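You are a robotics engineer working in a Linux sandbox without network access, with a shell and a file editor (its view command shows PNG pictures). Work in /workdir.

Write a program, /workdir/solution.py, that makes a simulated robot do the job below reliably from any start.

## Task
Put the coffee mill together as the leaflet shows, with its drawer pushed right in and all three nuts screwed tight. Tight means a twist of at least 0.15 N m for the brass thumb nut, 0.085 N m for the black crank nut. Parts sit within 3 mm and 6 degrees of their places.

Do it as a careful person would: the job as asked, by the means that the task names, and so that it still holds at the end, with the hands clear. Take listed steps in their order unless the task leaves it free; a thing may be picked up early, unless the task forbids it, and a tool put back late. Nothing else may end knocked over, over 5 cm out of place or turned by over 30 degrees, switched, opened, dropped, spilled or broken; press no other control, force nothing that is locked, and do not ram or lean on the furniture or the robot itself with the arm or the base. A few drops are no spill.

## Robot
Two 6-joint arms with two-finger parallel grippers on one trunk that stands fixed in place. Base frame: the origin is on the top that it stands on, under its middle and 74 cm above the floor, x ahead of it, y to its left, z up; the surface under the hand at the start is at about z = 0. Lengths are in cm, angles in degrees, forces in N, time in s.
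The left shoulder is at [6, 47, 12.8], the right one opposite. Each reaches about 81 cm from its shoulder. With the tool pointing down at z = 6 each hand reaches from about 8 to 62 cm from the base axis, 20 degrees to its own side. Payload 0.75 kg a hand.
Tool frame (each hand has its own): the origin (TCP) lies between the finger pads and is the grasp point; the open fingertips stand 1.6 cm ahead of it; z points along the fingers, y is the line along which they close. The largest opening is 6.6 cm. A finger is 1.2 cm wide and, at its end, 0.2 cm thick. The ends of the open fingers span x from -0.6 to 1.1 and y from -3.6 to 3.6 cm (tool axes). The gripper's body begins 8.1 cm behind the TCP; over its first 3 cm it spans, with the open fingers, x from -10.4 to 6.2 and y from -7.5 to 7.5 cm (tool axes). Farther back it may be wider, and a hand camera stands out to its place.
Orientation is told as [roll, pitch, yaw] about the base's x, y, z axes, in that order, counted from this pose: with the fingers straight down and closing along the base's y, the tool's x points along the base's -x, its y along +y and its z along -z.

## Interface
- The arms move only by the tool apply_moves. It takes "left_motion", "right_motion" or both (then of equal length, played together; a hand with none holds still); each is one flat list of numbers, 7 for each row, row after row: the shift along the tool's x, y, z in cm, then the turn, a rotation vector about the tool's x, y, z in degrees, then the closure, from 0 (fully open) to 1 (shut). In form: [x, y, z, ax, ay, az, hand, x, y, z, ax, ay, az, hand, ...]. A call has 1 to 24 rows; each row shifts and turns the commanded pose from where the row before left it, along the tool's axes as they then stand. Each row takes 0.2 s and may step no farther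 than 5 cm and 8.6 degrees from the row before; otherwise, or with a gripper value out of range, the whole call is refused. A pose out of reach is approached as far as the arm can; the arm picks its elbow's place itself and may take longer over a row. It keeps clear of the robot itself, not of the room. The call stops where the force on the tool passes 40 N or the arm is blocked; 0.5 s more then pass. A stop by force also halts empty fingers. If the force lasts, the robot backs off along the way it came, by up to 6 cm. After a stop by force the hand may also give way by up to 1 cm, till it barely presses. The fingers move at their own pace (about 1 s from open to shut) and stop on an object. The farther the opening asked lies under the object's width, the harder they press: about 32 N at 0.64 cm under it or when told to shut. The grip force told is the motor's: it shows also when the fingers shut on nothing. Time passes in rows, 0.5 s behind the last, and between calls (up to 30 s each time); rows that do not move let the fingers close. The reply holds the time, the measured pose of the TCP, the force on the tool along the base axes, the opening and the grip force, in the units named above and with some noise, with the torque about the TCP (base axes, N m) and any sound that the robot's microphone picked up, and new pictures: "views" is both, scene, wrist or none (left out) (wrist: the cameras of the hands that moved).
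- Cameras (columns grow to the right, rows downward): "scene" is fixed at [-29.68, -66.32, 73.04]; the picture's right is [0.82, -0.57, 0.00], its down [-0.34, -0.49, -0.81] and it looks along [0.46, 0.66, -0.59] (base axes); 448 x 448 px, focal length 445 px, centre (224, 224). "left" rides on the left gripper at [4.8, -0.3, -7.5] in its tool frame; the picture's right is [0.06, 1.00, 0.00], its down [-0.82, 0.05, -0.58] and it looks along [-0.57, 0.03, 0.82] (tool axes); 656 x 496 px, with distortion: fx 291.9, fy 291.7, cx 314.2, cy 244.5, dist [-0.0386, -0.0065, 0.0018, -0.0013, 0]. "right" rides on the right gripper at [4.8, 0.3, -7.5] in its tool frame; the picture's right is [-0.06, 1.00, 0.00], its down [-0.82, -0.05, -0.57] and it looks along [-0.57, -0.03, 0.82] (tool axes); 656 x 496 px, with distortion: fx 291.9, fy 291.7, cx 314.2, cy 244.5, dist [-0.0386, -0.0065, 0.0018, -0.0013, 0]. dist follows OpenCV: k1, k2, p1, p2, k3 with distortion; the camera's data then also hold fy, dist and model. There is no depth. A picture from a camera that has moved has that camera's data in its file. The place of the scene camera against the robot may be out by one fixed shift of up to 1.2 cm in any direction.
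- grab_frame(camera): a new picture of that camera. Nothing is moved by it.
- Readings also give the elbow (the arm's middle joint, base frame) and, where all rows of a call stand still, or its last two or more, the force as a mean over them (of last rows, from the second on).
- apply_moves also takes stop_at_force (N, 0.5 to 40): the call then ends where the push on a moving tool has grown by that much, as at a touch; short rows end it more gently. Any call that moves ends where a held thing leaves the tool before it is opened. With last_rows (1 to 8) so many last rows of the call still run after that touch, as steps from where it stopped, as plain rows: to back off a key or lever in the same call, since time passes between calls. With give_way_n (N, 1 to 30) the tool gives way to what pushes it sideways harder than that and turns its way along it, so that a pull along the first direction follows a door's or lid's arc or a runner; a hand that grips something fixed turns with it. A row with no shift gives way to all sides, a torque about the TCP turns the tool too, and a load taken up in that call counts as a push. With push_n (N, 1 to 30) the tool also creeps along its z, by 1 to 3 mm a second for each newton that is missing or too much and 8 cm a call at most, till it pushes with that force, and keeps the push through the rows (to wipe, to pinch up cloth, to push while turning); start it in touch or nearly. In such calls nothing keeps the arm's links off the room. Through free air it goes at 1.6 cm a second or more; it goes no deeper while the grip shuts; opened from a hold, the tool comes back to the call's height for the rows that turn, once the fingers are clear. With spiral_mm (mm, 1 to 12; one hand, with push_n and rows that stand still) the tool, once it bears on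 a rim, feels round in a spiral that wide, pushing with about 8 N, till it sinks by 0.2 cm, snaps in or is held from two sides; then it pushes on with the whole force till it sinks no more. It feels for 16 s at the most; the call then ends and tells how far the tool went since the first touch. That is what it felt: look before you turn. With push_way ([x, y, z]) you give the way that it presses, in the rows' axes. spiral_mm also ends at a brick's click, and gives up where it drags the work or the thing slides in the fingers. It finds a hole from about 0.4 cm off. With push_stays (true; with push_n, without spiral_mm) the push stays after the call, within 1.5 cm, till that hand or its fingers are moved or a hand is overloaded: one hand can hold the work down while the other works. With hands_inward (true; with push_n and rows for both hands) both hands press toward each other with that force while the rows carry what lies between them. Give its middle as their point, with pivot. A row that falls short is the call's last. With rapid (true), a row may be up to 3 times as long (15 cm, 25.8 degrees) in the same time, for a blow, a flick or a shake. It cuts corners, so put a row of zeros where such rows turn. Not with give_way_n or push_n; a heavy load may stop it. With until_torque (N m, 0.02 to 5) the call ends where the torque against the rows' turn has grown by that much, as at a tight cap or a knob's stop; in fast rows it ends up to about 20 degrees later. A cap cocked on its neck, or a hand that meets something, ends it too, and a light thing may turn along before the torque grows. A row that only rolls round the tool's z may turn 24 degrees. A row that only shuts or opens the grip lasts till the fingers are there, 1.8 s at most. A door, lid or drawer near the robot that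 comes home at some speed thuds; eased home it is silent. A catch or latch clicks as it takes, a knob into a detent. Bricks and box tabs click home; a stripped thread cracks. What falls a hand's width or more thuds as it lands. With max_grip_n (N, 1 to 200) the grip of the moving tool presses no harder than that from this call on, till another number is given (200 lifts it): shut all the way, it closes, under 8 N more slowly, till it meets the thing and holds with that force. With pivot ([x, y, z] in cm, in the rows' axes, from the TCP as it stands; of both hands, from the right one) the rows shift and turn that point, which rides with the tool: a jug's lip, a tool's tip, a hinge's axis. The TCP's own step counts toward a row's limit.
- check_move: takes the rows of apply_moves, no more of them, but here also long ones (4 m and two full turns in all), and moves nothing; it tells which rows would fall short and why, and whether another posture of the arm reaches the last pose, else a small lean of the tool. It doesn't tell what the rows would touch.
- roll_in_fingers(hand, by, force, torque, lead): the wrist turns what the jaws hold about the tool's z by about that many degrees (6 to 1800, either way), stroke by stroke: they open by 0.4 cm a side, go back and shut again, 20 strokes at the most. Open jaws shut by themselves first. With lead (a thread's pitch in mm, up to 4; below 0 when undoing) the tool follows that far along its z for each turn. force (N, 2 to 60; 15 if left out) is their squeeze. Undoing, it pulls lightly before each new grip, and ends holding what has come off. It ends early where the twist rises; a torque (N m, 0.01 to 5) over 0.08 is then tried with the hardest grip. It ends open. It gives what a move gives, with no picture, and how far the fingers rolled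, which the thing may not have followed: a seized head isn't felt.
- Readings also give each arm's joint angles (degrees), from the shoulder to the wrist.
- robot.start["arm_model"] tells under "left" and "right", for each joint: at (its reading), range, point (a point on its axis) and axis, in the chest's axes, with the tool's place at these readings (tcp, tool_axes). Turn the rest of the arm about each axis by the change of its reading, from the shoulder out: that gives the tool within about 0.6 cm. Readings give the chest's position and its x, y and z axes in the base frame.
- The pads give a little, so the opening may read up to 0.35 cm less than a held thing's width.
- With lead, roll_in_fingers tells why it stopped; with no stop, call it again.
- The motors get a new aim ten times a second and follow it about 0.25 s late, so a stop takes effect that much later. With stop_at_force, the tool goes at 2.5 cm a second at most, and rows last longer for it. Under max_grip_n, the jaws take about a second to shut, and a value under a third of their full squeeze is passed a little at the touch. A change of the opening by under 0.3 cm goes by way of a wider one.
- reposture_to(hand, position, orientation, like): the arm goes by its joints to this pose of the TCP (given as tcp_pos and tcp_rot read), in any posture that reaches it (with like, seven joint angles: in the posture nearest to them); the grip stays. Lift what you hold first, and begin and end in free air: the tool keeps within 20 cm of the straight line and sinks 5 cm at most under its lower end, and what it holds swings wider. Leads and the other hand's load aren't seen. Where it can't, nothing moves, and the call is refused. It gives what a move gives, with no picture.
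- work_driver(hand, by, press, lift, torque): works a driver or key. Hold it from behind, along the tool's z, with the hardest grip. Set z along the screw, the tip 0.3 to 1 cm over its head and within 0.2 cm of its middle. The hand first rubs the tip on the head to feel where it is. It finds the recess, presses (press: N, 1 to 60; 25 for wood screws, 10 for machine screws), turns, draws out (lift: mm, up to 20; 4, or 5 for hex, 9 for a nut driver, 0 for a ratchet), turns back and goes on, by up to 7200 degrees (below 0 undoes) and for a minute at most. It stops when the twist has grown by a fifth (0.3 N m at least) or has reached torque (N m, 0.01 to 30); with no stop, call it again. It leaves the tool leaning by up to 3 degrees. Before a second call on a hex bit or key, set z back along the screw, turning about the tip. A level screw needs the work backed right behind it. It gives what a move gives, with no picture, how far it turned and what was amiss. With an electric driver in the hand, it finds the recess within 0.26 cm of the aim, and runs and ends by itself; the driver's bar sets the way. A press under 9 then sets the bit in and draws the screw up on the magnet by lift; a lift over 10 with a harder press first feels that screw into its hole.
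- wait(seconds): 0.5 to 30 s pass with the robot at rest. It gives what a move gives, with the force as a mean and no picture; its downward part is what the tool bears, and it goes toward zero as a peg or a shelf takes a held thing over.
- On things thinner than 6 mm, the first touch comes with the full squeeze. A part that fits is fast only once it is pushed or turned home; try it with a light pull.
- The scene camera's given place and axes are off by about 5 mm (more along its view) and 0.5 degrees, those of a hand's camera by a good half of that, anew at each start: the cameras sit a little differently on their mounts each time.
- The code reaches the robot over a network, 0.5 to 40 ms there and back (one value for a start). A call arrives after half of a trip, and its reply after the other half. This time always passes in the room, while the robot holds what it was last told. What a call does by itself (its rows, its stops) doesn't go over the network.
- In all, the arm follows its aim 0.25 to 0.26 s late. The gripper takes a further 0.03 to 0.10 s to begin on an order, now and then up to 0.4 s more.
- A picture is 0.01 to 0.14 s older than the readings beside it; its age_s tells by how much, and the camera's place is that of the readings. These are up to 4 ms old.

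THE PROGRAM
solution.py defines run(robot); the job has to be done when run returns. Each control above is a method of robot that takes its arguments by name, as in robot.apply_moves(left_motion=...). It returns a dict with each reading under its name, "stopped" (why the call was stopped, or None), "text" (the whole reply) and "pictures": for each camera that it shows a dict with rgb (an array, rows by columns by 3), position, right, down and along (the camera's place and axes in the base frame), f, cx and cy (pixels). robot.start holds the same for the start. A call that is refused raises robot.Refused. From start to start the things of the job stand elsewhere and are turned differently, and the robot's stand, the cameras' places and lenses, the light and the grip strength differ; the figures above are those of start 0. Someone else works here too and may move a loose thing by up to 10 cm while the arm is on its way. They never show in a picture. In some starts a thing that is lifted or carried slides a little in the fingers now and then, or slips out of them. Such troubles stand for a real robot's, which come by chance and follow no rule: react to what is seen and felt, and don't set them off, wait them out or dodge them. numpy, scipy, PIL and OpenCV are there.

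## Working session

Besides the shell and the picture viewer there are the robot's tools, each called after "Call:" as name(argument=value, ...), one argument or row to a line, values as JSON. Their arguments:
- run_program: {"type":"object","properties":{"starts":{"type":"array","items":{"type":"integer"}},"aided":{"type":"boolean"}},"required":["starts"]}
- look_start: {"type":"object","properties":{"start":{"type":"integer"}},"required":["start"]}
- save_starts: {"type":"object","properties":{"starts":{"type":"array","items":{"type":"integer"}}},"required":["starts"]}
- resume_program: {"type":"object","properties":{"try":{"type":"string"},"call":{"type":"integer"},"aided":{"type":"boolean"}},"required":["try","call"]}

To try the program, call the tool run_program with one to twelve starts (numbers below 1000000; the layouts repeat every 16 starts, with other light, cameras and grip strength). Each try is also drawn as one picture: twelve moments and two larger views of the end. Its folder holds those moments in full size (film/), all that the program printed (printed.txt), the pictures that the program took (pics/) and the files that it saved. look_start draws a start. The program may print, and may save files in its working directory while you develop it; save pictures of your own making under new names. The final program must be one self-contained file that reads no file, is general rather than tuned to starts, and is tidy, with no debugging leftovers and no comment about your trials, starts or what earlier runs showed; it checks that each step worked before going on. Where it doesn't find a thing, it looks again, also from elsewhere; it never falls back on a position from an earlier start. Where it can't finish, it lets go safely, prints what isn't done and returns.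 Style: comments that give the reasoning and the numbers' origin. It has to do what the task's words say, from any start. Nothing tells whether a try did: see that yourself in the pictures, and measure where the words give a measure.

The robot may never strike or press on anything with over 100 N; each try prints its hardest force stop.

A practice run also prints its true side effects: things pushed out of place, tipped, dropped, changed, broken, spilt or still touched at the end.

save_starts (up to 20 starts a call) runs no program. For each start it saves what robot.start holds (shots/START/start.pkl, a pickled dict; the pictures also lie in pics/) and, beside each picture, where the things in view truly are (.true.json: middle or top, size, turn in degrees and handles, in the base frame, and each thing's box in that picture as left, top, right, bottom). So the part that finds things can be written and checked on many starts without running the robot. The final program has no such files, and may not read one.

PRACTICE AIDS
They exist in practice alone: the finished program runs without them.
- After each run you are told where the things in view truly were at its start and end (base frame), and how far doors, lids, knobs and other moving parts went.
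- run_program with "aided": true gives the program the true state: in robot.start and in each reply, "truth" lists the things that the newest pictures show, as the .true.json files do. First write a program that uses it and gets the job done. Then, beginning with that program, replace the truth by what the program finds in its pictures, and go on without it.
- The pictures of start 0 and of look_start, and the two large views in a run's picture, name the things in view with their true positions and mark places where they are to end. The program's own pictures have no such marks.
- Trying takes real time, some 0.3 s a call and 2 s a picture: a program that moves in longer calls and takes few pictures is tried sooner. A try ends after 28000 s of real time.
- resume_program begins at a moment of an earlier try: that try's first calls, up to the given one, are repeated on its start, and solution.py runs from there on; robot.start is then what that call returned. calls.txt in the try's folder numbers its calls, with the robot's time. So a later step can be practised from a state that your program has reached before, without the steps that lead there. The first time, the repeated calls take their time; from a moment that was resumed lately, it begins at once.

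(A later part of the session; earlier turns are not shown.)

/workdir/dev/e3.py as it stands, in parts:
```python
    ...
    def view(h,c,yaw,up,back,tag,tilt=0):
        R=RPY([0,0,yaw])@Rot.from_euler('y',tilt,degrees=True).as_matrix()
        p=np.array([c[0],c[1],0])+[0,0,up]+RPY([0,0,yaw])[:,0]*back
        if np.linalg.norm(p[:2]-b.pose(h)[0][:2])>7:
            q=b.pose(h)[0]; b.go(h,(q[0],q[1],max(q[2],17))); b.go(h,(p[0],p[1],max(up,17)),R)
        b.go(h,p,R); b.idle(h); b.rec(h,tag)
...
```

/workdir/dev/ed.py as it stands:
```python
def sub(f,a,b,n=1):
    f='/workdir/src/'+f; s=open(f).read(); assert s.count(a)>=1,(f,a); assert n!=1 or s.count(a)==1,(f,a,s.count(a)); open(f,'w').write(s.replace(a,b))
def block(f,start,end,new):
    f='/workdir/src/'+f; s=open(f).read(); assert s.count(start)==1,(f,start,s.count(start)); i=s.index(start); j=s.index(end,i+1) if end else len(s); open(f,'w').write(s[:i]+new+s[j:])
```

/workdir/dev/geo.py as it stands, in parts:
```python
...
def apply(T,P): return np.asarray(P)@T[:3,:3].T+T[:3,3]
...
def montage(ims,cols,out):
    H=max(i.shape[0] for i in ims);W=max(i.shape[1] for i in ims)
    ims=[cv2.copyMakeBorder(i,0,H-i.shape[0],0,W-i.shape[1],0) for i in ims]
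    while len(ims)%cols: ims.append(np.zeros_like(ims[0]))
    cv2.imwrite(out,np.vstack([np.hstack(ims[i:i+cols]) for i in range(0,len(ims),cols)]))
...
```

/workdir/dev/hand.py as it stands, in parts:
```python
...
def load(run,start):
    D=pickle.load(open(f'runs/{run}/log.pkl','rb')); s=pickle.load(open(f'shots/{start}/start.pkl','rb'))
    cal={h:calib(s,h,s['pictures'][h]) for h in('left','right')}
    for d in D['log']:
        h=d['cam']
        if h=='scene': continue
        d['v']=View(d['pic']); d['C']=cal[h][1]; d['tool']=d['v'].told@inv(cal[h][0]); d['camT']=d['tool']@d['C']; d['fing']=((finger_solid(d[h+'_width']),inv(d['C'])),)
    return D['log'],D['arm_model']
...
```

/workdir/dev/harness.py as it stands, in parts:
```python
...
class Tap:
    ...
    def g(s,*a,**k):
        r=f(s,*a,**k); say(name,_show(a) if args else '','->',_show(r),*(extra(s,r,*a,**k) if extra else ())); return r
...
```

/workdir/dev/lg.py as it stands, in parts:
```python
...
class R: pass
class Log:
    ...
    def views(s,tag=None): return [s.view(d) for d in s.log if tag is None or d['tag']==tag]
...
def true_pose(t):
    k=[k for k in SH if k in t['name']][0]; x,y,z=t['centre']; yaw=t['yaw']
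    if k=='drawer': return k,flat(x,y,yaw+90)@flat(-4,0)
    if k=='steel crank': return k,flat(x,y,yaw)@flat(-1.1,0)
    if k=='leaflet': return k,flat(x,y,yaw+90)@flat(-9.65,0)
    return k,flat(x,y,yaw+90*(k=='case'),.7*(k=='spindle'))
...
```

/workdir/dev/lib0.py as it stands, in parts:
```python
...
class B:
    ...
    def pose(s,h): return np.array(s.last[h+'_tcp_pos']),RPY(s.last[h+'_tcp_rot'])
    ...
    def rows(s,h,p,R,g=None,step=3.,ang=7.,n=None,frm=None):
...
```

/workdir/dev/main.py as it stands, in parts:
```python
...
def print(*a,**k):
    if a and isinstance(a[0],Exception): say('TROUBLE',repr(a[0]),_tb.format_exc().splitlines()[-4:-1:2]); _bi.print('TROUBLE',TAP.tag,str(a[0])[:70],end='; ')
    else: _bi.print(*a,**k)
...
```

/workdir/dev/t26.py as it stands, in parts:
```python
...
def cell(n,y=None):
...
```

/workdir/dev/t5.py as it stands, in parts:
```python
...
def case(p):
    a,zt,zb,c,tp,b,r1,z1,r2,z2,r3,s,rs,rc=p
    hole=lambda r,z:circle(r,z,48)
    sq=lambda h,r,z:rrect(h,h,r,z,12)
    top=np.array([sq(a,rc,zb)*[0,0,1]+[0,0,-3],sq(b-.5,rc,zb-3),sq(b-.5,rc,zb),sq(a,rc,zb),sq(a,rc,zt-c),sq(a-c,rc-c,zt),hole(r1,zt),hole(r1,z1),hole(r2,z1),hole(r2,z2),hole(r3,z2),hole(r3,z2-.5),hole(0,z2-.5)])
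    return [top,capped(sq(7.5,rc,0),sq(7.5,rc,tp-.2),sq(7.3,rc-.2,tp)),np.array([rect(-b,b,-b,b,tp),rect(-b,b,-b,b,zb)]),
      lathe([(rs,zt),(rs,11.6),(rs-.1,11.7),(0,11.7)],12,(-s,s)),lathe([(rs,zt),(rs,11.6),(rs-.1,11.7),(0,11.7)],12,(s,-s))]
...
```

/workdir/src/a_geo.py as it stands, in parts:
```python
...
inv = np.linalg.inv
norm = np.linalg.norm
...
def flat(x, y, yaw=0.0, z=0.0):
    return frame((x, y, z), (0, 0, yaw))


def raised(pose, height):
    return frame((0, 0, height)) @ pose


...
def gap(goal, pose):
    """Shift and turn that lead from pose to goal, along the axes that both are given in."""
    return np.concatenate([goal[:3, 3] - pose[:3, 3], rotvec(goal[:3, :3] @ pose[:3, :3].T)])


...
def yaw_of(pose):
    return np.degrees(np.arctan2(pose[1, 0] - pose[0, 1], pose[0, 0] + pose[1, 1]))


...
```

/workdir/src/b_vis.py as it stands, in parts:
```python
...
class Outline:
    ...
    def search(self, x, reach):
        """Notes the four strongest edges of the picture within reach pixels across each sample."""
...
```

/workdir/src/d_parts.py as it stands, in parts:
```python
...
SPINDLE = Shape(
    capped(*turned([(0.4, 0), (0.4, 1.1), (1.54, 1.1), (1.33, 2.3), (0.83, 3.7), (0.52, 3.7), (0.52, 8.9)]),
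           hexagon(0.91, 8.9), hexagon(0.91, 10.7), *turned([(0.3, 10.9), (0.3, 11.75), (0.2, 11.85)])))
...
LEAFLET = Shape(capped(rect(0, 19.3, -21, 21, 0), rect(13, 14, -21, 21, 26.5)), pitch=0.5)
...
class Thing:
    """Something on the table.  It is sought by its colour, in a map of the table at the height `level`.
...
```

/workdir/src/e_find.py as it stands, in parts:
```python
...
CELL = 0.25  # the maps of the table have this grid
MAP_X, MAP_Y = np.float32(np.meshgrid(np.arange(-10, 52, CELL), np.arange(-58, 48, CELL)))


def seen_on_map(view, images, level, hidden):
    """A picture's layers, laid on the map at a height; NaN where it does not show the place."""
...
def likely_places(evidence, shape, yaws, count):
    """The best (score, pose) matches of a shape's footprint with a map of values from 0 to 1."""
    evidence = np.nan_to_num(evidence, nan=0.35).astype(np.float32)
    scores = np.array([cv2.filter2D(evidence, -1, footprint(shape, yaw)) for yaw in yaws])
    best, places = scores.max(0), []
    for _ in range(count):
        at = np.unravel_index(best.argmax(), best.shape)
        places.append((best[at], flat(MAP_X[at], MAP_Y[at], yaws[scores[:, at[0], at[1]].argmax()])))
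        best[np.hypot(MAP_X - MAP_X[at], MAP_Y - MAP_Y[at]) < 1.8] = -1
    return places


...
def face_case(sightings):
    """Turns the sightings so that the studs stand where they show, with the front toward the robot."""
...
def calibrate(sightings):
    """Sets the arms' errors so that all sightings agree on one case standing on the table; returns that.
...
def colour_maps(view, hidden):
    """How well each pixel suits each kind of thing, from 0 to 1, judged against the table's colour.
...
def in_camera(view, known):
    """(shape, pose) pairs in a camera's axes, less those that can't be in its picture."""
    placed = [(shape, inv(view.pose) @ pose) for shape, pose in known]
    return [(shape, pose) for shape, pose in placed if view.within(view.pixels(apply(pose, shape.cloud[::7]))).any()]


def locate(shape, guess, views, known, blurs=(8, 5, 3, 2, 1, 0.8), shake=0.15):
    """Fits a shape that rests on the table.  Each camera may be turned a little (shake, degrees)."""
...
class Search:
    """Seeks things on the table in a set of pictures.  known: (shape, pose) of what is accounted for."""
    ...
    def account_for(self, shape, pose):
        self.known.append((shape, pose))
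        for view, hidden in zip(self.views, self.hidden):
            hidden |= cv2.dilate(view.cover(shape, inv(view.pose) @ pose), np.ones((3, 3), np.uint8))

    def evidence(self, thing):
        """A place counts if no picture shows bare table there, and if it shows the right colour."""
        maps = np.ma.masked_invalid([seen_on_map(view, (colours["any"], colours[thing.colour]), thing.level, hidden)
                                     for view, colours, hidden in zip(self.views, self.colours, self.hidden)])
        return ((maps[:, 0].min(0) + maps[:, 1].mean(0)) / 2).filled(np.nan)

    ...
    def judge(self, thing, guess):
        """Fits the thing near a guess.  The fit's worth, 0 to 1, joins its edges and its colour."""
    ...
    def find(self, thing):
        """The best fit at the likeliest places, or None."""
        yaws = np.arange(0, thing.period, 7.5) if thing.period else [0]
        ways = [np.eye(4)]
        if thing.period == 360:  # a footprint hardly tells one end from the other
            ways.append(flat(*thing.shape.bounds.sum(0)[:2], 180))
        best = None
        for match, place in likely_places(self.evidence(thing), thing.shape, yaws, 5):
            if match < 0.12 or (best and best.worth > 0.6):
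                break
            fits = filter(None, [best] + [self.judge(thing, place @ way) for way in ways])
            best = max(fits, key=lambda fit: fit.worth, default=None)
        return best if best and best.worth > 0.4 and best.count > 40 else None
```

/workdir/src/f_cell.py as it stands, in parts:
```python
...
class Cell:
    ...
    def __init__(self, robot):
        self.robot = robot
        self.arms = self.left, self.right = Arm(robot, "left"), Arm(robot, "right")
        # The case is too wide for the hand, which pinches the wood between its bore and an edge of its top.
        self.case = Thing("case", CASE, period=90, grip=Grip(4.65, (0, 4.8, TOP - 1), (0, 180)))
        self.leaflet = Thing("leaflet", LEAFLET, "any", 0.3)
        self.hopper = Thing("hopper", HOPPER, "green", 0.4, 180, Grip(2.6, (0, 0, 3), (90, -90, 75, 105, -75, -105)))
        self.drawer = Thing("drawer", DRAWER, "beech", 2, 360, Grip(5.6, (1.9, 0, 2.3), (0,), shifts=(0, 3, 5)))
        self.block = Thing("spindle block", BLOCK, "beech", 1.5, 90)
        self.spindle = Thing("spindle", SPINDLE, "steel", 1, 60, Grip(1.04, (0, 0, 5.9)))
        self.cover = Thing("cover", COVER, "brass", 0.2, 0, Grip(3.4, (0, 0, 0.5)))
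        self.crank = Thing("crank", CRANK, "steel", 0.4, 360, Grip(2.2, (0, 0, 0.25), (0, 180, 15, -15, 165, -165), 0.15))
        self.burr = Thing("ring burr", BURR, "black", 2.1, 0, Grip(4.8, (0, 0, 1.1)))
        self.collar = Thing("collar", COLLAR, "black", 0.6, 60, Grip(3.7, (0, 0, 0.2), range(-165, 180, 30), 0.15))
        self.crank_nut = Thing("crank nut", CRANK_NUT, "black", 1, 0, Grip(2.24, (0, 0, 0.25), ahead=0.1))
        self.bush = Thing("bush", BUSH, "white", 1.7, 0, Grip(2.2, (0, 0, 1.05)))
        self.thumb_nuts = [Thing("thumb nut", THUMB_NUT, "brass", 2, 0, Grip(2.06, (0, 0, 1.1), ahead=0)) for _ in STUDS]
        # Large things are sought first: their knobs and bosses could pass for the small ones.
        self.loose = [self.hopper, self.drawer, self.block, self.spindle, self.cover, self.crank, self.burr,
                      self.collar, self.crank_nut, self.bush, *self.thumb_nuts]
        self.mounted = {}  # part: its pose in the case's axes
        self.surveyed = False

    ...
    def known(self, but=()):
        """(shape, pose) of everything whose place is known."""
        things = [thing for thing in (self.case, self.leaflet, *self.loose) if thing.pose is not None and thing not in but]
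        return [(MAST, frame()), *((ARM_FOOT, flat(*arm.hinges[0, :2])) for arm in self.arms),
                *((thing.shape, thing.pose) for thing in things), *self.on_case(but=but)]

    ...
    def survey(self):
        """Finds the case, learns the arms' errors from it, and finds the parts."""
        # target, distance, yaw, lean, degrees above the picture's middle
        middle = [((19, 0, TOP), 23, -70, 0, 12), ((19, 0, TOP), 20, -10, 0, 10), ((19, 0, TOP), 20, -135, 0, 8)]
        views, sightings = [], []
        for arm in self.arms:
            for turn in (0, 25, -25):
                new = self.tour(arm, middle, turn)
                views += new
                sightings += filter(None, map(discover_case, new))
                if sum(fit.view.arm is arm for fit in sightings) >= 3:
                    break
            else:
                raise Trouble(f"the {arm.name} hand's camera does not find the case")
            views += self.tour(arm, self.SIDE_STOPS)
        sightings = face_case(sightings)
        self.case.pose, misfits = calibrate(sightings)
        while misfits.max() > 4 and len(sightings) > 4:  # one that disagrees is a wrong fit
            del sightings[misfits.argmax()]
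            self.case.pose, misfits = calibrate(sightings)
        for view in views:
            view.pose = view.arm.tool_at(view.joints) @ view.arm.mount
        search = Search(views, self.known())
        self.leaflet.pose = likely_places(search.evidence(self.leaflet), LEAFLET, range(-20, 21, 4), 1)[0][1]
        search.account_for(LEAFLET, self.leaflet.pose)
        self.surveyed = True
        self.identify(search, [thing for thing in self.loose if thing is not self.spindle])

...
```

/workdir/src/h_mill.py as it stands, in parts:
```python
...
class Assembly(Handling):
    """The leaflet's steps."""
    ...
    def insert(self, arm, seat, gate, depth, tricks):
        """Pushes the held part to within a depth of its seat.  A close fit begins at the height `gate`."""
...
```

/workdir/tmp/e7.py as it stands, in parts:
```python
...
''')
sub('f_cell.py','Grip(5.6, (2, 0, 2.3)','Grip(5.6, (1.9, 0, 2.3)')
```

```bash
cd /workdir/dev; mkdir -p ../tmp/sv; cat > mksv.py <<'E'
# compact survey records: tmp/sv/<start>.pkl
from lg import *
import gc
for f in sorted(glob.glob('/workdir/runs/*/log.pkl')):
    run=f.split('/')[-2]; n=int(run.split('start')[1])
    if int(run[:3])<int(sys.argv[1]): continue
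    try: D=pickle.load(open(f,'rb'))
    except Exception as e: print(run,e); continue
    log=[d for d in D['log'] if d['tag']=='survey']
    cks=sorted(glob.glob(f'/workdir/runs/{run}/ck_*.pkl'),key=lambda f:int(f.split('_')[-1][:-4]))
    if len(log)<16 or not cks: print(run,'skip',len(log)); continue
    ck=pickle.load(open(cks[0],'rb'))
    T={}
    for d in log:
        d['errors']=ck['state'][1 if d['name']=='left' else 2]['errors']
        for t in d['truth'] or []: T[t['name']+(str(np.round(np.array(t['centre'])/2)) if 'thumb' in t['name'] else '')]=t
    pickle.dump(dict(log=log,start=D['start'],case=ck['state'][3]['pose'],truth=list(T.values())),open(f'/workdir/tmp/sv/{n}.pkl','wb'))
    print(run,len(log),len(T))
    del D; gc.collect()
E
python mksv.py 18; ls ../tmp/sv
```

```text
018_start0 skip 18
018_start1 skip 21
018_start6 skip 18
020_start2 skip 18
020_start3 skip 18
020_start7 skip 18
021_start1 skip 21
022_start4 skip 18
022_start5 skip 18
022_start9 skip 18
024_start11 skip 18
024_start12 skip 18
024_start13 skip 18
024_start14 skip 18
024_start4 skip 18
024_start9 skip 18
025_start11 skip 18
025_start13 skip 18
025_start15 skip 18
026_start20 skip 18
026_start27 skip 18
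030_start42 18 14
031_start34 18 14
031_start43 18 14
031_start45 18 14
031_start48 18 14
031_start49 21 14
031_start50 18 14
031_start51 18 14
031_start52 18 14
031_start53 18 14
031_start54 18 14
031_start55 18 14
031_start56 18 14
34.pkl
42.pkl
43.pkl
45.pkl
48.pkl
49.pkl
50.pkl
51.pkl
52.pkl
53.pkl
54.pkl
55.pkl
56.pkl
```

```bash
cd /workdir/dev; cat > mksv.py <<'E'
# compact survey records: tmp/sv/<start>.pkl
from lg import *
import gc
for f in sorted(glob.glob('/workdir/runs/*/log.pkl')):
    run=f.split('/')[-2]; n=int(run.split('start')[1])
    if int(run[:3])<int(sys.argv[1]) or os.path.exists(f'/workdir/tmp/sv/{n}.pkl'): continue
    try: L=Log(run); D=L.D
    except Exception as e: print(run,e); continue
    log=[d for d in D['log'] if d['tag']=='survey']
    if len(log)<16: print(run,'skip',len(log)); continue
    V=L.views('survey'); mid=[v for a in L.arms.values() for v in [v for v in V if v.arm is a][:-6]]
    for a in L.arms.values(): a.errors=np.zeros(9)
    s=face_case(list(filter(None,map(discover_case,mid)))); case,mis=calibrate(s)
    while mis.max()>4 and len(s)>4:
        del s[mis.argmax()]; case,mis=calibrate(s)
    T={}
    for d in log:
        d['errors']=L.arms[d['name']].errors
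        for t in d['truth'] or []: T[t['name']+(str(np.round(np.array(t['centre'])/2)) if 'thumb' in t['name'] else '')]=t
    pickle.dump(dict(log=log,start=D['start'],case=case,truth=list(T.values())),open(f'/workdir/tmp/sv/{n}.pkl','wb'))
    print(run,len(log),len(T),mis.round(1))
    del D,L,V,mid,s; gc.collect()
E
python mksv.py 18; ls ../tmp/sv; cat >> lg.py <<'E'
class Sv(Log):
    def __init__(s,n):
        D=s.D=pickle.load(open(f'/workdir/tmp/sv/{n}.pkl','rb')); r=R(); r.start=D['start']; s.cell=Assembly(r); s.arms={a.name:a for a in s.cell.arms}; s.log=D['log']; s.cell.case.pose=D['case']
        s.V=s.views(); s.T=[true_pose(t) for t in D['truth']]
    def truths(s,thing):
        key={'hopper':'iron hopper','crank':'steel crank'}.get(thing.name,thing.name)
        return [p for k,p in s.T if k==key]
def svs(): return sorted(int(f.split('/')[-1][:-4]) for f in glob.glob('/workdir/tmp/sv/*.pkl'))
E
```

```text
018_start0 18 14 [0.4 0.4 0.6 1.  1.2 2.3]
018_start1 21 14 [0.5 0.4 0.3 0.2 0.3 1.1 1.3]
018_start6 18 14 [0.5 0.8 1.3 0.5 0.8 1. ]
020_start2 18 14 [0.4 0.6 0.9 0.5 0.5 0.4]
020_start3 18 14 [0.4 0.5 0.3 0.5 0.8 0.7]
020_start7 18 14 [0.5 0.3 0.7 0.8 0.7 0.6]
022_start4 18 14 [0.5 0.7 0.9 0.8 0.8 0.8]
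022_start5 18 14 [0.3 0.3 0.5 0.8 1.  2.1]
022_start9 18 14 [0.4 0.8 1.4 0.3 0.7 1.2]
024_start11 18 14 [0.2 0.4 0.6 0.5 0.7 1.1]
024_start12 18 14 [0.6 0.7 0.4 0.4 1.  0.9]
024_start13 18 14 [0.6 1.  1.6 0.4 0.6 0.6]
024_start14 18 14 [0.7 0.7 0.6 0.3 0.6 0.5]
025_start15 18 14 [0.3 0.6 1.  0.7 0.6 0.4]
026_start20 18 14 [0.6 1.1 1.3 0.4 0.4 0.6]
026_start27 18 14 [0.1 0.4 0.5 0.5 1.  1.3]
0.pkl
1.pkl
11.pkl
12.pkl
13.pkl
14.pkl
15.pkl
2.pkl
20.pkl
27.pkl
3.pkl
34.pkl
4.pkl
42.pkl
43.pkl
45.pkl
48.pkl
49.pkl
5.pkl
50.pkl
51.pkl
52.pkl
53.pkl
54.pkl
55.pkl
56.pkl
6.pkl
7.pkl
9.pkl
```

```bash
cd /workdir/dev; cat > t47.py <<'E'
from lg import *
import time
for n in map(int,sys.argv[1:]) if sys.argv[1:] else svs():
    L=Sv(n); c=L.cell; t0=time.process_time()
    s=Search(L.V,c.known())
    lp=likely_places(s.evidence(c.leaflet),LEAFLET,range(-20,21,4),1)[0][1]; tl=L.truths(c.leaflet)[0]
    out=['%d leaf %.1f/%.0f'%(n,norm((lp-tl)[:2,3]),yaw_of(lp)-yaw_of(tl))]
    s.account_for(LEAFLET,tl)
    for t in c.loose:
        if t is c.spindle: continue
        T=L.truths(t)
        if t is c.thumb_nuts[1]: T=[p for p in T if norm((p-c.thumb_nuts[0].pose)[:2,3])>2]
        yaws=np.arange(0,t.period,7.5) if t.period else [0]
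        P=likely_places(s.evidence(t),t.shape,yaws,8)
        mid=t.shape.bounds.mean(0)
        d=[min(norm((apply(p,mid)-apply(q,mid))[:2]) for q in T) for _,p in P]
        r=next((k for k,x in enumerate(d) if x<2),None)
        q=T[0] if r is None else min(T,key=lambda q:norm((q-P[r][1])[:2,3]))
        f=s.judge(t,q); g=s.find(t)
        dg=g and min(norm((g.pose-q)[:2,3]) for q in T)
        if g and dg<2: f=g
        if r!=0 or not f or f.worth<.6 or not g or dg>1.6:
            out.append('%s r%s m%.2f s%.2f c%.2f%s'%(t.name,r,P[r][0] if r is not None else 0,f.score if f else -1,(f.worth/f.score)**2 if f else -1,' NONE' if not g else ' WRONG(%.0f %.0f w%.2f)'%(*g.pose[:2,3],g.worth) if dg>2 else ''))
        t.pose=f.pose if f and f.score>.5 else q; s.account_for(t.shape,t.pose)
        if t is c.block: s.account_for(SPINDLE,raised(t.pose,.7))
    print(' | '.join(out),flush=True)
E
A=$(python -c "
import glob
l=sorted(int(f.split('/')[-1][:-4]) for f in glob.glob('/workdir/tmp/sv/*.pkl')); print(*l[::2])"); B=$(python -c "
import glob
l=sorted(int(f.split('/')[-1][:-4]) for f in glob.glob('/workdir/tmp/sv/*.pkl')); print(*l[1::2])"); cat > par.sh <<'E'
#!/bin/sh
# usage: par.sh script  -> runs it over all surveys on two cores
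export OMP_NUM_THREADS=1 OPENBLAS_NUM_THREADS=1
L=$(ls /workdir/tmp/sv | sed 's/.pkl//' | sort -n)
python $1 $(echo "$L" | awk 'NR%2') > /workdir/tmp/pa.txt 2>&1 &
python $1 $(echo "$L" | awk 'NR%2==0') > /workdir/tmp/pb.txt 2>&1; wait; sort -n /workdir/tmp/pa.txt /workdir/tmp/pb.txt
E
time sh par.sh t47.py
```

```text
0 leaf 0.4/-1 | crank r0 m0.56 s0.77 c0.60 | thumb nut r0 m0.55 s0.69 c0.49
1 leaf 0.6/-2 | crank r0 m0.54 s0.72 c0.65 | thumb nut r0 m0.59 s0.73 c0.67 | thumb nut r0 m0.52 s0.68 c0.54
2 leaf 0.6/1 | ring burr r0 m0.37 s0.70 c0.67 | thumb nut r0 m0.53 s0.80 c0.50
3 leaf 0.3/-3 | thumb nut r0 m0.61 s0.66 c0.38
4 leaf 0.4/1 | ring burr r0 m0.22 s0.74 c0.56 | bush r0 m0.66 s0.73 c0.68 | thumb nut r0 m0.71 s0.72 c0.61 | thumb nut r0 m0.68 s0.61 c0.44
5 leaf 0.7/1 | crank r5 m0.39 s0.83 c0.68 NONE | thumb nut r0 m0.47 s0.76 c0.49
6 leaf 0.9/-2 | ring burr r0 m0.20 s0.78 c0.58 | thumb nut r0 m0.56 s0.73 c0.49
7 leaf 1.2/-2 | thumb nut r0 m0.71 s0.73 c0.63 | thumb nut r0 m0.69 s0.71 c0.65
9 leaf 0.3/-1 | ring burr r0 m0.29 s0.77 c0.54 | thumb nut r0 m0.51 s0.75 c0.52
11 leaf 0.1/-1 | drawer r1 m0.55 s0.93 c0.95 | thumb nut r0 m0.64 s0.78 c0.57
12 leaf 0.7/-2 | drawer r1 m0.56 s0.78 c0.93 | thumb nut r0 m0.61 s0.70 c0.47
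13 leaf 1.5/0 | crank rNone m0.00 s0.77 c0.61 NONE | ring burr r0 m0.17 s0.71 c0.63 | bush r0 m0.36 s0.78 c0.56 | thumb nut r0 m0.52 s0.65 c0.74
14 leaf 0.8/1 | thumb nut r0 m0.57 s0.74 c0.49
15 leaf 0.4/-2 | drawer r1 m0.43 s0.90 c0.96 | ring burr r0 m0.24 s0.83 c0.45 | thumb nut r0 m0.66 s0.66 c0.62
20 leaf 0.3/1 | thumb nut r0 m0.65 s0.78 c0.52
27 leaf 0.1/-1 | drawer r1 m0.54 s0.94 c0.92 | thumb nut r0 m0.69 s0.76 c0.60 | thumb nut r0 m0.56 s0.73 c0.51
34 leaf 4.0/-11 | ring burr r0 m0.15 s0.80 c0.41 | collar r0 m0.31 s0.76 c0.09 NONE | bush r0 m0.49 s0.72 c0.63 | thumb nut r0 m0.45 s0.74 c0.52
42 leaf 0.7/-1 | ring burr r0 m0.26 s0.85 c0.37 | thumb nut r0 m0.57 s0.75 c0.52
43 leaf 0.5/-1 | crank r5 m0.38 s0.86 c0.62 NONE | thumb nut r0 m0.44 s0.71 c0.52
45 leaf 1.2/0 | bush r0 m0.57 s0.77 c0.60
48 leaf 0.8/-1 | bush r0 m0.41 s0.78 c0.57 | thumb nut r0 m0.53 s0.66 c0.46
49 leaf 0.8/-2 | crank r0 m0.55 s0.71 c0.66 | thumb nut r0 m0.60 s0.72 c0.65 | thumb nut r0 m0.55 s0.62 c0.62
50 leaf 0.4/1 | ring burr r0 m0.33 s0.69 c0.65 | thumb nut r0 m0.59 s0.70 c0.42
51 leaf 0.3/-3 | ring burr r0 m0.28 s0.78 c0.56 | thumb nut r0 m0.64 s0.77 c0.49
52 leaf 0.4/1 | thumb nut r0 m0.66 s0.72 c0.47
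53 leaf 0.4/1 | crank r1 m0.49 s0.80 c0.73 | ring burr r0 m0.21 s0.76 c0.57 | thumb nut r0 m0.66 s0.68 c0.55
54 leaf 0.6/-2 | ring burr r0 m0.19 s0.76 c0.54 | thumb nut r0 m0.56 s0.55 c0.44 NONE
55 leaf 1.3/-2 | ring burr r0 m0.19 s0.71 c0.53
56 leaf 0.3/0 | ring burr r0 m0.27 s0.73 c0.63
real	3m0.456s
user	5m39.220s
sys	0m2.122s
```

```bash
cd /workdir/dev; cat > t48.py <<'E'
from lg import *
ims=[]
for a in sys.argv[1:]:
    n,name=a.split(':'); L=Sv(int(n)); c=L.cell
    s=Search(L.V,c.known())
    t=getattr(c,name) if name!='tnut' else c.thumb_nuts[0]
    if name!='leaflet':
      s.account_for(LEAFLET,L.truths(c.leaflet)[0])
      for u in c.loose[:c.loose.index(t)]: s.account_for(u.shape,L.truths(u)[0])
    e=s.evidence(t); im=cv2.cvtColor((np.nan_to_num(e,nan=.35)*255).astype(np.uint8),cv2.COLOR_GRAY2BGR); im[np.isnan(e)]=(90,0,0)
    for k,(m,p) in enumerate(likely_places(e,t.shape,np.arange(0,t.period,7.5) if t.period else [0],6)):
        cv2.putText(im,str(k),(int((p[0,3]+10)*4),int((p[1,3]+58)*4)),0,.4,(0,0,255),1)
    ims.append(cv2.resize(im,None,fx=1.3,fy=1.3))
montage(ims,6)
E
python t48.py 5:crank 13:crank 43:crank 34:leaflet 34:burr
```

```text
(no output)
```

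View /workdir/tmp/m.png

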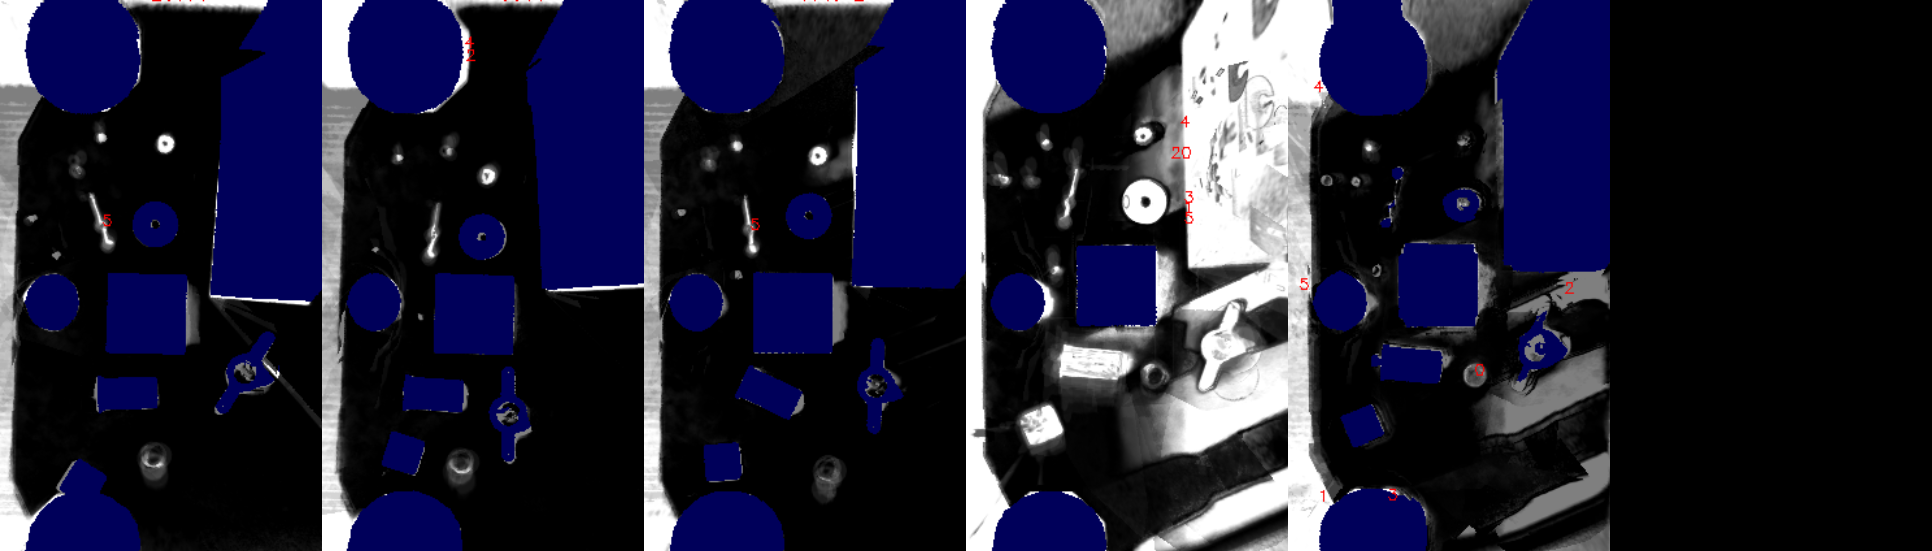

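```bash
cd /workdir; cp -r src tmp/src_ctx10; cat dev/ed.py; python - <<'E'
import sys; sys.path.insert(0,'dev')
from ed import *
block('e_find.py','def colour_maps','    maps = {"any"','''def colour_maps(view, hidden):
    """How well each pixel suits each kind of thing, from 0 to 1, judged against the table's colour.

    The limits lie between what the table (shadows included) and the parts show in many lights.
    """
    logs = np.log(view.smooth + 8)
    layers = logs[..., 0] - logs[..., 1], logs[..., 2] - logs[..., 1], logs[..., 1]
    work = (MAP_X > -3) & (MAP_X < 30) & (np.abs(MAP_Y) < 36)
    on_table = seen_on_map(view, layers, 0, hidden)[:, work]
    on_table = on_table[:, ~np.isnan(on_table[0])]
    table = np.median(on_table, axis=1) if on_table.size else np.median(layers, axis=(1, 2))
    red, blue, light = (layer - usual for layer, usual in zip(layers, table))
    # Sun and shade can differ more than the table and a black part, so brightness goes by the table nearby.
    bare = np.float32(((np.hypot(red, blue) < 0.08) & (light > -0.7) | (view.smooth[..., 1] > 240)) & (hidden == 0))
    light = light - cv2.blur(bare * light, (61, 61)) / (cv2.blur(bare, (61, 61)) + 0.03)
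''')
E
sed -n '/^def colour_maps/,/return {kind/p' src/e_find.py
```

```text
def sub(f,a,b,n=1):
    f='/workdir/src/'+f; s=open(f).read(); assert s.count(a)>=1,(f,a); assert n!=1 or s.count(a)==1,(f,a,s.count(a)); open(f,'w').write(s.replace(a,b))
def block(f,start,end,new):
    f='/workdir/src/'+f; s=open(f).read(); assert s.count(start)==1,(f,start,s.count(start)); i=s.index(start); j=s.index(end,i+1) if end else len(s); open(f,'w').write(s[:i]+new+s[j:])
def colour_maps(view, hidden):
    """How well each pixel suits each kind of thing, from 0 to 1, judged against the table's colour.

    The limits lie between what the table (shadows included) and the parts show in many lights.
    """
    logs = np.log(view.smooth + 8)
    layers = logs[..., 0] - logs[..., 1], logs[..., 2] - logs[..., 1], logs[..., 1]
    work = (MAP_X > -3) & (MAP_X < 30) & (np.abs(MAP_Y) < 36)
    on_table = seen_on_map(view, layers, 0, hidden)[:, work]
    on_table = on_table[:, ~np.isnan(on_table[0])]
    table = np.median(on_table, axis=1) if on_table.size else np.median(layers, axis=(1, 2))
    red, blue, light = (layer - usual for layer, usual in zip(layers, table))
    # Sun and shade can differ more than the table and a black part, so brightness goes by the table nearby.
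    bare = np.float32(((np.hypot(red, blue) < 0.08) & (light > -0.7) | (view.smooth[..., 1] > 240)) & (hidden == 0))
    light = light - cv2.blur(bare * light, (61, 61)) / (cv2.blur(bare, (61, 61)) + 0.03)
    maps = {"any": np.maximum(ramp(np.hypot(red, blue), 0.06, 0.16), ramp(-light, 0.8, 1.2)),
            "green": ramp(-red, 0.08, 0.2),
            "brass": ramp(-blue, 0.15, 0.4),
            "beech": ramp(red, 0.08, 0.18) * ramp(-blue, -0.12, -0.02) * ramp(blue, -0.55, -0.4),
            "black": ramp(-light, 0.25, 0.7) * ramp(blue, -0.08, 0.02) * ramp(red, -0.14, -0.06),
            "steel": ramp(blue, 0.04, 0.14),
            "white": ramp(blue, 0.04, 0.14) * ramp(light, -0.8, -0.3)}
    return {kind: image.astype(np.float16) for kind, image in maps.items()}
```

```bash
cd /workdir; python - <<'E'
import sys; sys.path.insert(0,'dev')
from ed import *
sub('e_find.py','''MAP_X, MAP_Y = np.float32(np.meshgrid(np.arange(-10, 52, CELL), np.arange(-58, 48, CELL)))
''','''MAP_X, MAP_Y = np.float32(np.meshgrid(np.arange(-10, 52, CELL), np.arange(-58, 52, CELL)))
# Where a part can lie: within the table's edge and the wall, and off the arms' feet.
FREE = (MAP_X > -6) & (MAP_X < 50) & (np.abs(MAP_Y) < 48) & (np.hypot(MAP_X - 6, np.abs(MAP_Y) - 47) > 11.3)
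''')
sub('e_find.py','''        return ((maps[:, 0].min(0) + maps[:, 1].mean(0)) / 2).filled(np.nan)''','''        return np.where(FREE, ((maps[:, 0].min(0) + maps[:, 1].mean(0)) / 2).filled(np.nan), np.nan)''')
sub('e_find.py','''        best[np.hypot(MAP_X - MAP_X[at], MAP_Y - MAP_Y[at]) < 1.8] = -1''','''        best[np.hypot(MAP_X - MAP_X[at], MAP_Y - MAP_Y[at]) < max(1.8, 0.25 * np.ptp(shape.bounds[:, 0]))] = -1''')
sub('e_find.py','''thing.shape, yaws, 5):
            if match < 0.12 or''','''thing.shape, yaws, 8):
            if match < 0.06 or''')
E
cd dev; cat > t49.py <<'E'
from lg import *
for n in map(int,sys.argv[1:]):
    L=Sv(n); c=L.cell
    s=Search(L.V,c.known()); tl=L.truths(c.leaflet)[0]; out=[str(n),'(%.1f %.1f %.0f)'%(*tl[:2,3],yaw_of(tl))]
    for col in('any','steel'):
        c.leaflet.colour=col
        lp=likely_places(s.evidence(c.leaflet),LEAFLET,range(-12,13,2),1)[0][1]
        out.append('%s %s'%(col,gap(inv(tl)@lp,np.eye(4))[[0,1,5]].round(1)))
    for g in (tl,lp):
        f=locate(LEAFLET,g,[v for v in L.V if in_camera(v,[(LEAFLET,g)])],s.known,shake=.5,blurs=(12,8,5,3,2,1.2))
        out.append('fit %.2f/%d %s'%(f.score,f.count,gap(inv(tl)@f.pose,np.eye(4))[[0,1,5]].round(1)))
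    print(*out,flush=True)
E
time sh par.sh t49.py
```

```text
0 (31.6 -26.1 -3) any [ 0.2 -0.4  1. ] steel [ 0.2 -0.4  1. ] fit 0.77/1178 [ 1.2 -0.1 -0.2] fit 0.76/1182 [ 1.2 -0.1 -0.2]
1 (31.5 -31.4 2) any [-0.2  0.4  0. ] steel [-0.4  1.   0. ] fit 0.70/1580 [ 0.2  0.  -0.6] fit 0.69/1583 [ 0.2  0.  -0.5]
2 (31.5 -27.3 -1) any [0.3 0.6 1. ] steel [0.3 0.6 1. ] fit 0.76/1059 [0.9 0.1 0. ] fit 0.74/1067 [1.  0.3 0. ]
3 (30.8 -25.5 3) any [ 0.4 -1.  -1. ] steel [ 0.4 -1.  -1. ] fit 0.77/1290 [ 0.7 -0.7 -1.4] fit 0.75/1289 [ 0.7 -1.4 -1.2]
4 (31.7 -30.5 -1) any [0.3 2.5 1. ] steel [0.3 1.3 1. ] fit 0.72/963 [0.9 0.4 0.2] fit 0.76/963 [0.9 0.4 0.3]
5 (31.7 -22.4 3) any [0.1 0.6 1. ] steel [0.1 0.6 1. ] fit 0.78/1173 [0.3 0.5 1.7] fit 0.78/1174 [0.3 0.5 1.7]
6 (31.1 -31.4 -2) any [-0.6  1.3 -0. ] steel [-0.6  0.3 -0. ] fit 0.78/1069 [-0.3 -0.1 -0.3] fit 0.78/1069 [-0.3 -0.1 -0.3]
7 (32.5 -33.4 2) any [0.4 4.2 0. ] steel [0.4 3.7 0. ] fit 0.75/874 [1.  0.3 0.5] fit 0.75/877 [1.  0.4 0.5]
9 (31.7 -34.3 -3) any [-0.3  3.3 -1. ] steel [-0.3  3.3 -1. ] fit 0.74/809 [ 0.2  0.2 -0.9] fit 0.73/811 [ 0.2  0.3 -0.9]
11 (30.4 -24.3 1) any [ 0.1  0.  -1. ] steel [ 0.1  0.  -1. ] fit 0.76/1243 [ 0.4 -0.6  0.3] fit 0.76/1246 [ 0.4 -0.6  0.3]
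12 (30.4 -15.9 -2) any [-0.3 -0.9 -0. ] steel [-0.3 -0.9 -0. ] fit 0.81/1391 [-0.3 -0.7 -0.7] fit 0.81/1391 [-0.3 -0.7 -0.7]
13 (31.0 -23.5 -4) any [0.7 0.6 2. ] steel [0.7 0.6 2. ] fit 0.78/1078 [1.5 0.7 1.2] fit 0.78/1080 [1.5 0.8 1.2]
14 (29.8 -29.0 -1) any [0.7 2.  1. ] steel [0.7 2.3 1. ] fit 0.74/1026 [1.  0.  0.5] fit 0.77/1030 [1.  0.3 0.5]
15 (30.1 -22.8 -2) any [ 0.2 -0.2 -0. ] steel [ 0.2 -0.2 -0. ] fit 0.81/1288 [ 0.4 -0.2 -0.2] fit 0.80/1287 [ 0.4 -0.2 -0.2]
20 (31.7 -30.5 -1) any [0.3 3.8 1. ] steel [0.1 0.5 1. ] fit 0.75/981 [0.7 0.3 0.3] fit 0.75/981 [0.7 0.3 0.2]
27 (30.4 -24.3 1) any [ 0.1  0.  -1. ] steel [ 0.1 -0.2 -1. ] fit 0.76/1240 [ 0.6 -0.4 -0. ] fit 0.75/1251 [ 0.7 -0.8  0. ]
34 (31.5 -27.3 -1) any [-0.4 -0.2 -1. ] steel [-0.4 -0.2 -1. ] fit 0.62/1074 [ 0.7 -0.2 -0.7] fit 0.62/1069 [ 0.7 -0.2 -0.7]
42 (31.2 -30.8 -3) any [-0.7  0.   1. ] steel [-0.7  0.   1. ] fit 0.73/968 [-0.3 -0.3 -0.3] fit 0.73/965 [-0.3 -0.3 -0.2]
43 (30.4 -24.3 1) any [ 0.2  0.3 -1. ] steel [ 0.2  0.5 -1. ] fit 0.77/1260 [ 0.3 -0.1  0.4] fit 0.78/1259 [ 0.3 -0.1  0.4]
45 (31.0 -23.5 -4) any [0.5 0.6 2. ] steel [0.5 0.6 2. ] fit 0.79/1099 [1.  0.7 1.1] fit 0.79/1098 [1.  0.6 1.2]
48 (31.6 -26.1 -3) any [ 0.7 -0.4  1. ] steel [ 0.5 -0.4  1. ] fit 0.77/1183 [1.  0.  0.1] fit 0.76/1157 [1.  0.  0.1]
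49 (31.5 -31.4 2) any [-0.2  0.9  0. ] steel [-0.2  1.2  0. ] fit 0.70/1512 [ 0.3  0.1 -0. ] fit 0.70/1513 [ 0.3  0.1 -0. ]
50 (31.5 -27.3 -1) any [0.  0.6 1. ] steel [0.  0.6 1. ] fit 0.78/1077 [0.8 0.3 0.1] fit 0.78/1079 [0.8 0.3 0.1]
51 (30.8 -25.5 3) any [ 0.4 -1.  -1. ] steel [ 0.4 -1.  -1. ] fit 0.74/1320 [ 0.9 -0.9 -1.4] fit 0.75/1314 [ 0.9 -1.3 -1.4]
52 (31.7 -30.5 -1) any [0.3 3.3 1. ] steel [0.3 0.8 1. ] fit 0.76/966 [0.9 0.4 0.3] fit 0.75/968 [0.9 0.4 0.3]
53 (31.7 -22.4 3) any [0.1 0.4 1. ] steel [-0.1  0.4  1. ] fit 0.78/1190 [0.2 0.4 1.3] fit 0.79/1192 [0.2 0.4 1.3]
54 (31.1 -31.4 -2) any [-0.4  1.4 -0. ] steel [-0.4  1.4 -0. ] fit 0.76/1073 [ 0.1 -0.3 -0.9] fit 0.77/1078 [ 0.  -0.2 -0.8]
55 (32.5 -33.4 2) any [0.2 4.2 0. ] steel [0.2 4.2 0. ] fit 0.75/876 [0.7 0.3 0.4] fit 0.75/874 [0.7 0.4 0.4]
56 (32.2 -26.6 0) any [-0.2 -0.1  0. ] steel [-0.2 -0.1  0. ] fit 0.74/992 [ 0.2  0.2 -0.4] fit 0.74/993 [ 0.2  0.2 -0.4]
real	0m51.901s
user	1m37.375s
sys	0m1.533s
```

```bash
cd /workdir; python - <<'E'
import sys; sys.path.insert(0,'dev')
from ed import *
sub('f_cell.py','''Thing("leaflet", LEAFLET, "any", 0.3)''','''Thing("leaflet", LEAFLET, "steel", 0.3)''')
sub('f_cell.py','''        self.leaflet.pose = likely_places(search.evidence(self.leaflet), LEAFLET, range(-20, 21, 4), 1)[0][1]
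''','''        place = likely_places(search.evidence(self.leaflet), LEAFLET, range(-12, 13, 2), 1)[0][1]
        fit = locate(LEAFLET, place, [view for view in views if in_camera(view, [(LEAFLET, place)])], search.known,
                     (12, 8, 5, 3, 2, 1.2), 0.5)
        self.leaflet.pose = fit.pose if fit.score > 0.5 else place
''')
E
cd dev; cat > t47.py <<'E'
from lg import *
import time,copy
for n in map(int,sys.argv[1:]) if sys.argv[1:] else svs():
    L=Sv(n); c=L.cell; t0=time.process_time()
    s=Search(L.V,c.known())
    place=likely_places(s.evidence(c.leaflet),LEAFLET,range(-12,13,2),1)[0][1]
    fit = locate(LEAFLET, place, [view for view in L.V if in_camera(view, [(LEAFLET, place)])], s.known,(12, 8, 5, 3, 2, 1.2), 0.5)
    s.account_for(LEAFLET,fit.pose); rows=[]
    for t in c.loose:
        if t is c.spindle: continue
        T=L.truths(t)
        if t is c.thumb_nuts[1]: T=[p for p in T if norm((p-c.thumb_nuts[0].pose)[:2,3])>2]
        yaws=np.arange(0,t.period,7.5) if t.period else [0]
        P=likely_places(s.evidence(t),t.shape,yaws,4)
        ways=[np.eye(4)]+[flat(*t.shape.bounds.sum(0)[:2],180)]*(t.period==360)
        F=[(k,m,s.judge(t,p@w)) for k,(m,p) in enumerate(P) for w in ways]; F=[(k,m,f,min(norm((f.pose-q)[:2,3]) for q in T)<2.2) for k,m,f in F if f]
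        for k,m,f,ok in F: rows.append((n,t.name,k,m,f.score,(f.worth/f.score)**2 if f.score else 0,f.count,ok,*f.pose[:2,3]))
        f=max((f for k,m,f,ok in F if ok),key=lambda f:f.worth,default=None)
        if not f: print(n,t.name,'not among candidates')
        t.pose=f.pose if f else T[0]; s.account_for(t.shape,t.pose)
        if t is c.block: s.account_for(SPINDLE,raised(t.pose,.7))
    pickle.dump(rows,open(f'/workdir/tmp/ev_{n}.pkl','wb'))
E
cat > t50.py <<'E'
import pickle,glob,numpy as np
R=[r for f in glob.glob('/workdir/tmp/ev_*.pkl') for r in pickle.load(open(f,'rb'))]
for name in dict.fromkeys(r[1] for r in R):
    w=lambda r:r[4]*r[5]**.5
    sh=lambda r:'%d:r%d m%.2f s%.2f c%.2f w%.2f'%(r[0],r[2],r[3],r[4],r[5],w(r))+('' if r[7] else '(%.0f,%.0f)'%r[8:10])
    T=sorted((r for r in R if r[1]==name and r[7]),key=w); F=sorted((r for r in R if r[1]==name and not r[7]),key=w)[::-1]
    print(name,'median s%.2f c%.2f m%.2f'%tuple(np.median([[r[4],r[5],r[3]] for r in T],0)),'\n  true ',*map(sh,T[:3]),sep=' | '); print('  false',*map(sh,F[:3]),sep=' | ')
E
time sh par.sh t47.py; python t50.py
```

```text
13 crank not among candidates
hopper | median s0.78 c0.90 m0.45 | 
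  true  | 55:r0 m0.23 s0.74 c0.75 w0.64 | 15:r0 m0.46 s0.75 c0.82 w0.68 | 42:r0 m0.37 s0.80 c0.73 w0.68
  false | 20:r2 m0.21 s0.26 c0.60 w0.20(34,29) | 4:r2 m0.21 s0.26 c0.57 w0.20(34,29) | 52:r1 m0.22 s0.26 c0.58 w0.19(34,29)
drawer | median s0.88 c0.93 m0.49 | 
  true  | 6:r3 m0.40 s0.26 c0.71 w0.22 | 55:r3 m0.39 s0.27 c0.74 w0.23 | 12:r3 m0.41 s0.28 c0.72 w0.24
  false | 11:r0 m0.56 s0.79 c0.93 w0.77(19,19) | 0:r1 m0.57 s0.82 c0.86 w0.76(16,16) | 48:r3 m0.41 s0.80 c0.88 w0.75(16,16)
spindle block | median s0.87 c0.85 m0.43 | 
  true  | 53:r2 m0.37 s0.28 c0.63 w0.22 | 13:r1 m0.45 s0.32 c0.57 w0.24 | 7:r2 m0.38 s0.30 c0.72 w0.25
  false | 5:r2 m0.38 s0.49 c0.58 w0.37(4,34) | 1:r3 m0.36 s0.44 c0.59 w0.34(0,31) | 45:r3 m0.35 s0.40 c0.58 w0.30(5,32)
cover | median s0.88 c0.87 m0.84 | 
  true  | 5:r0 m0.78 s0.86 c0.80 w0.77 | 4:r0 m0.86 s0.84 c0.87 w0.78 | 3:r0 m0.85 s0.84 c0.86 w0.78
  false | 42:r2 m0.22 s0.33 c0.68 w0.27(35,-4) | 51:r2 m0.19 s0.32 c0.69 w0.27(-8,-37) | 3:r1 m0.18 s0.36 c0.47 w0.24(-7,-40)
crank | median s0.79 c0.66 m0.45 | 
  true  | 49:r2 m0.32 s0.24 c0.39 w0.15 | 1:r2 m0.32 s0.24 c0.39 w0.15 | 52:r2 m0.32 s0.25 c0.39 w0.15
  false | 12:r2 m0.29 s0.50 c0.90 w0.47(-4,42) | 43:r3 m0.28 s0.49 c0.79 w0.43(32,-37) | 45:r1 m0.38 s0.49 c0.79 w0.43(32,-27)
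ring burr | median s0.81 c0.51 m0.25 | 
  true  | 55:r0 m0.19 s0.72 c0.38 w0.45 | 15:r0 m0.25 s0.81 c0.33 w0.47 | 13:r1 m0.15 s0.70 c0.45 w0.47
  false | 11:r1 m0.15 s0.46 c0.96 w0.45(-7,39) | 1:r3 m0.12 s0.42 c0.89 w0.39(-7,39) | 43:r1 m0.14 s0.44 c0.71 w0.37(-5,39)
collar | median s0.84 c0.87 m0.69 | 
  true  | 34:r0 m0.60 s0.76 c0.75 w0.66 | 0:r0 m0.63 s0.75 c0.79 w0.67 | 43:r0 m0.48 s0.86 c0.65 w0.70
  false | 49:r2 m0.23 s0.63 c0.92 w0.61(-6,42) | 45:r2 m0.24 s0.60 c0.95 w0.58(-6,41) | 13:r2 m0.23 s0.56 c0.96 w0.54(-6,42)
crank nut | median s0.94 c0.74 m0.62 | 
  true  | 3:r0 m0.63 s0.85 c0.74 w0.73 | 50:r0 m0.64 s0.89 c0.70 w0.74 | 13:r0 m0.43 s0.87 c0.74 w0.75
  false | 1:r3 m0.31 s0.63 c0.95 w0.61(-4,41) | 2:r2 m0.33 s0.65 c0.85 w0.60(-5,41) | 27:r3 m0.32 s0.54 c0.96 w0.53(-4,41)
bush | median s0.78 c0.66 m0.59 | 
  true  | 34:r0 m0.49 s0.72 c0.64 w0.57 | 48:r0 m0.41 s0.78 c0.58 w0.59 | 13:r0 m0.36 s0.78 c0.60 w0.60
  false | 27:r1 m0.39 s0.39 c0.75 w0.34(31,-5) | 3:r2 m0.34 s0.36 c0.86 w0.33(31,-6) | 51:r2 m0.35 s0.35 c0.82 w0.32(32,-6)
thumb nut | median s0.74 c0.57 m0.61 | 
  true  | 54:r1 m0.56 s0.57 c0.43 w0.38 | 54:r0 m0.56 s0.57 c0.43 w0.38 | 4:r1 m0.68 s0.61 c0.44 w0.40
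  false | 45:r3 m0.31 s0.33 c0.36 w0.20(-2,-37) | 13:r1 m0.35 s0.30 c0.37 w0.18(-2,-37) | 13:r2 m0.35 s0.30 c0.37 w0.18(-2,-37)
real	2m52.626s
user	5m21.765s
sys	0m1.568s
```

```bash
cd /workdir/dev; cat > t50.py <<'E'
import pickle,glob,numpy as np
R=[r for f in glob.glob('/workdir/tmp/ev_*.pkl') for r in pickle.load(open(f,'rb'))]
w=lambda r:r[4]*r[5]**.5
sh=lambda r:'%d:r%d m%.2f s%.2f c%.2f w%.2f'%(r[0],r[2],r[3],r[4],r[5],w(r))+('' if r[7] else '(%.0f,%.0f)'%r[8:10])
for name in dict.fromkeys(r[1] for r in R):
    N=sorted({r[0] for r in R}); best=lambda n,ok:max((r for r in R if r[1]==name and r[7]==ok and r[0]==n),key=w,default=None)
    T=sorted(filter(None,(best(n,True) for n in N)),key=w); F=sorted(filter(None,(best(n,False) for n in N)),key=w)[::-1]
    print(name,'worst rank',max(r[2] for r in T),'margins',np.sort([w(best(n,True))-w(best(n,False)) for n in N if best(n,True) and best(n,False)])[:4].round(2),'\n  true ',*map(sh,T[:3]),sep=' | '); print('  false',*map(sh,F[:3]),sep=' | ')
E
python t50.py | grep -A2 -E '^(drawer|crank \|)'
```

```text
drawer | worst rank | 3 | margins | [0.08 0.12 0.13 0.14] | 
  true  | 34:r0 m0.45 s0.85 c0.74 w0.73 | 43:r0 m0.53 s0.85 c0.78 w0.75 | 54:r2 m0.43 s0.84 c0.92 w0.81
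  false | 11:r0 m0.56 s0.79 c0.93 w0.77(19,19) | 0:r1 m0.57 s0.82 c0.86 w0.76(16,16) | 48:r3 m0.41 s0.80 c0.88 w0.75(16,16)
--
crank | worst rank | 3 | margins | [0.22 0.22 0.23 0.23] | 
  true  | 49:r0 m0.55 s0.71 c0.66 w0.58 | 1:r1 m0.34 s0.72 c0.66 w0.58 | 0:r0 m0.56 s0.76 c0.60 w0.59
  false | 12:r2 m0.29 s0.50 c0.90 w0.47(-4,42) | 43:r3 m0.28 s0.49 c0.79 w0.43(32,-37) | 45:r1 m0.38 s0.49 c0.79 w0.43(32,-27)
```

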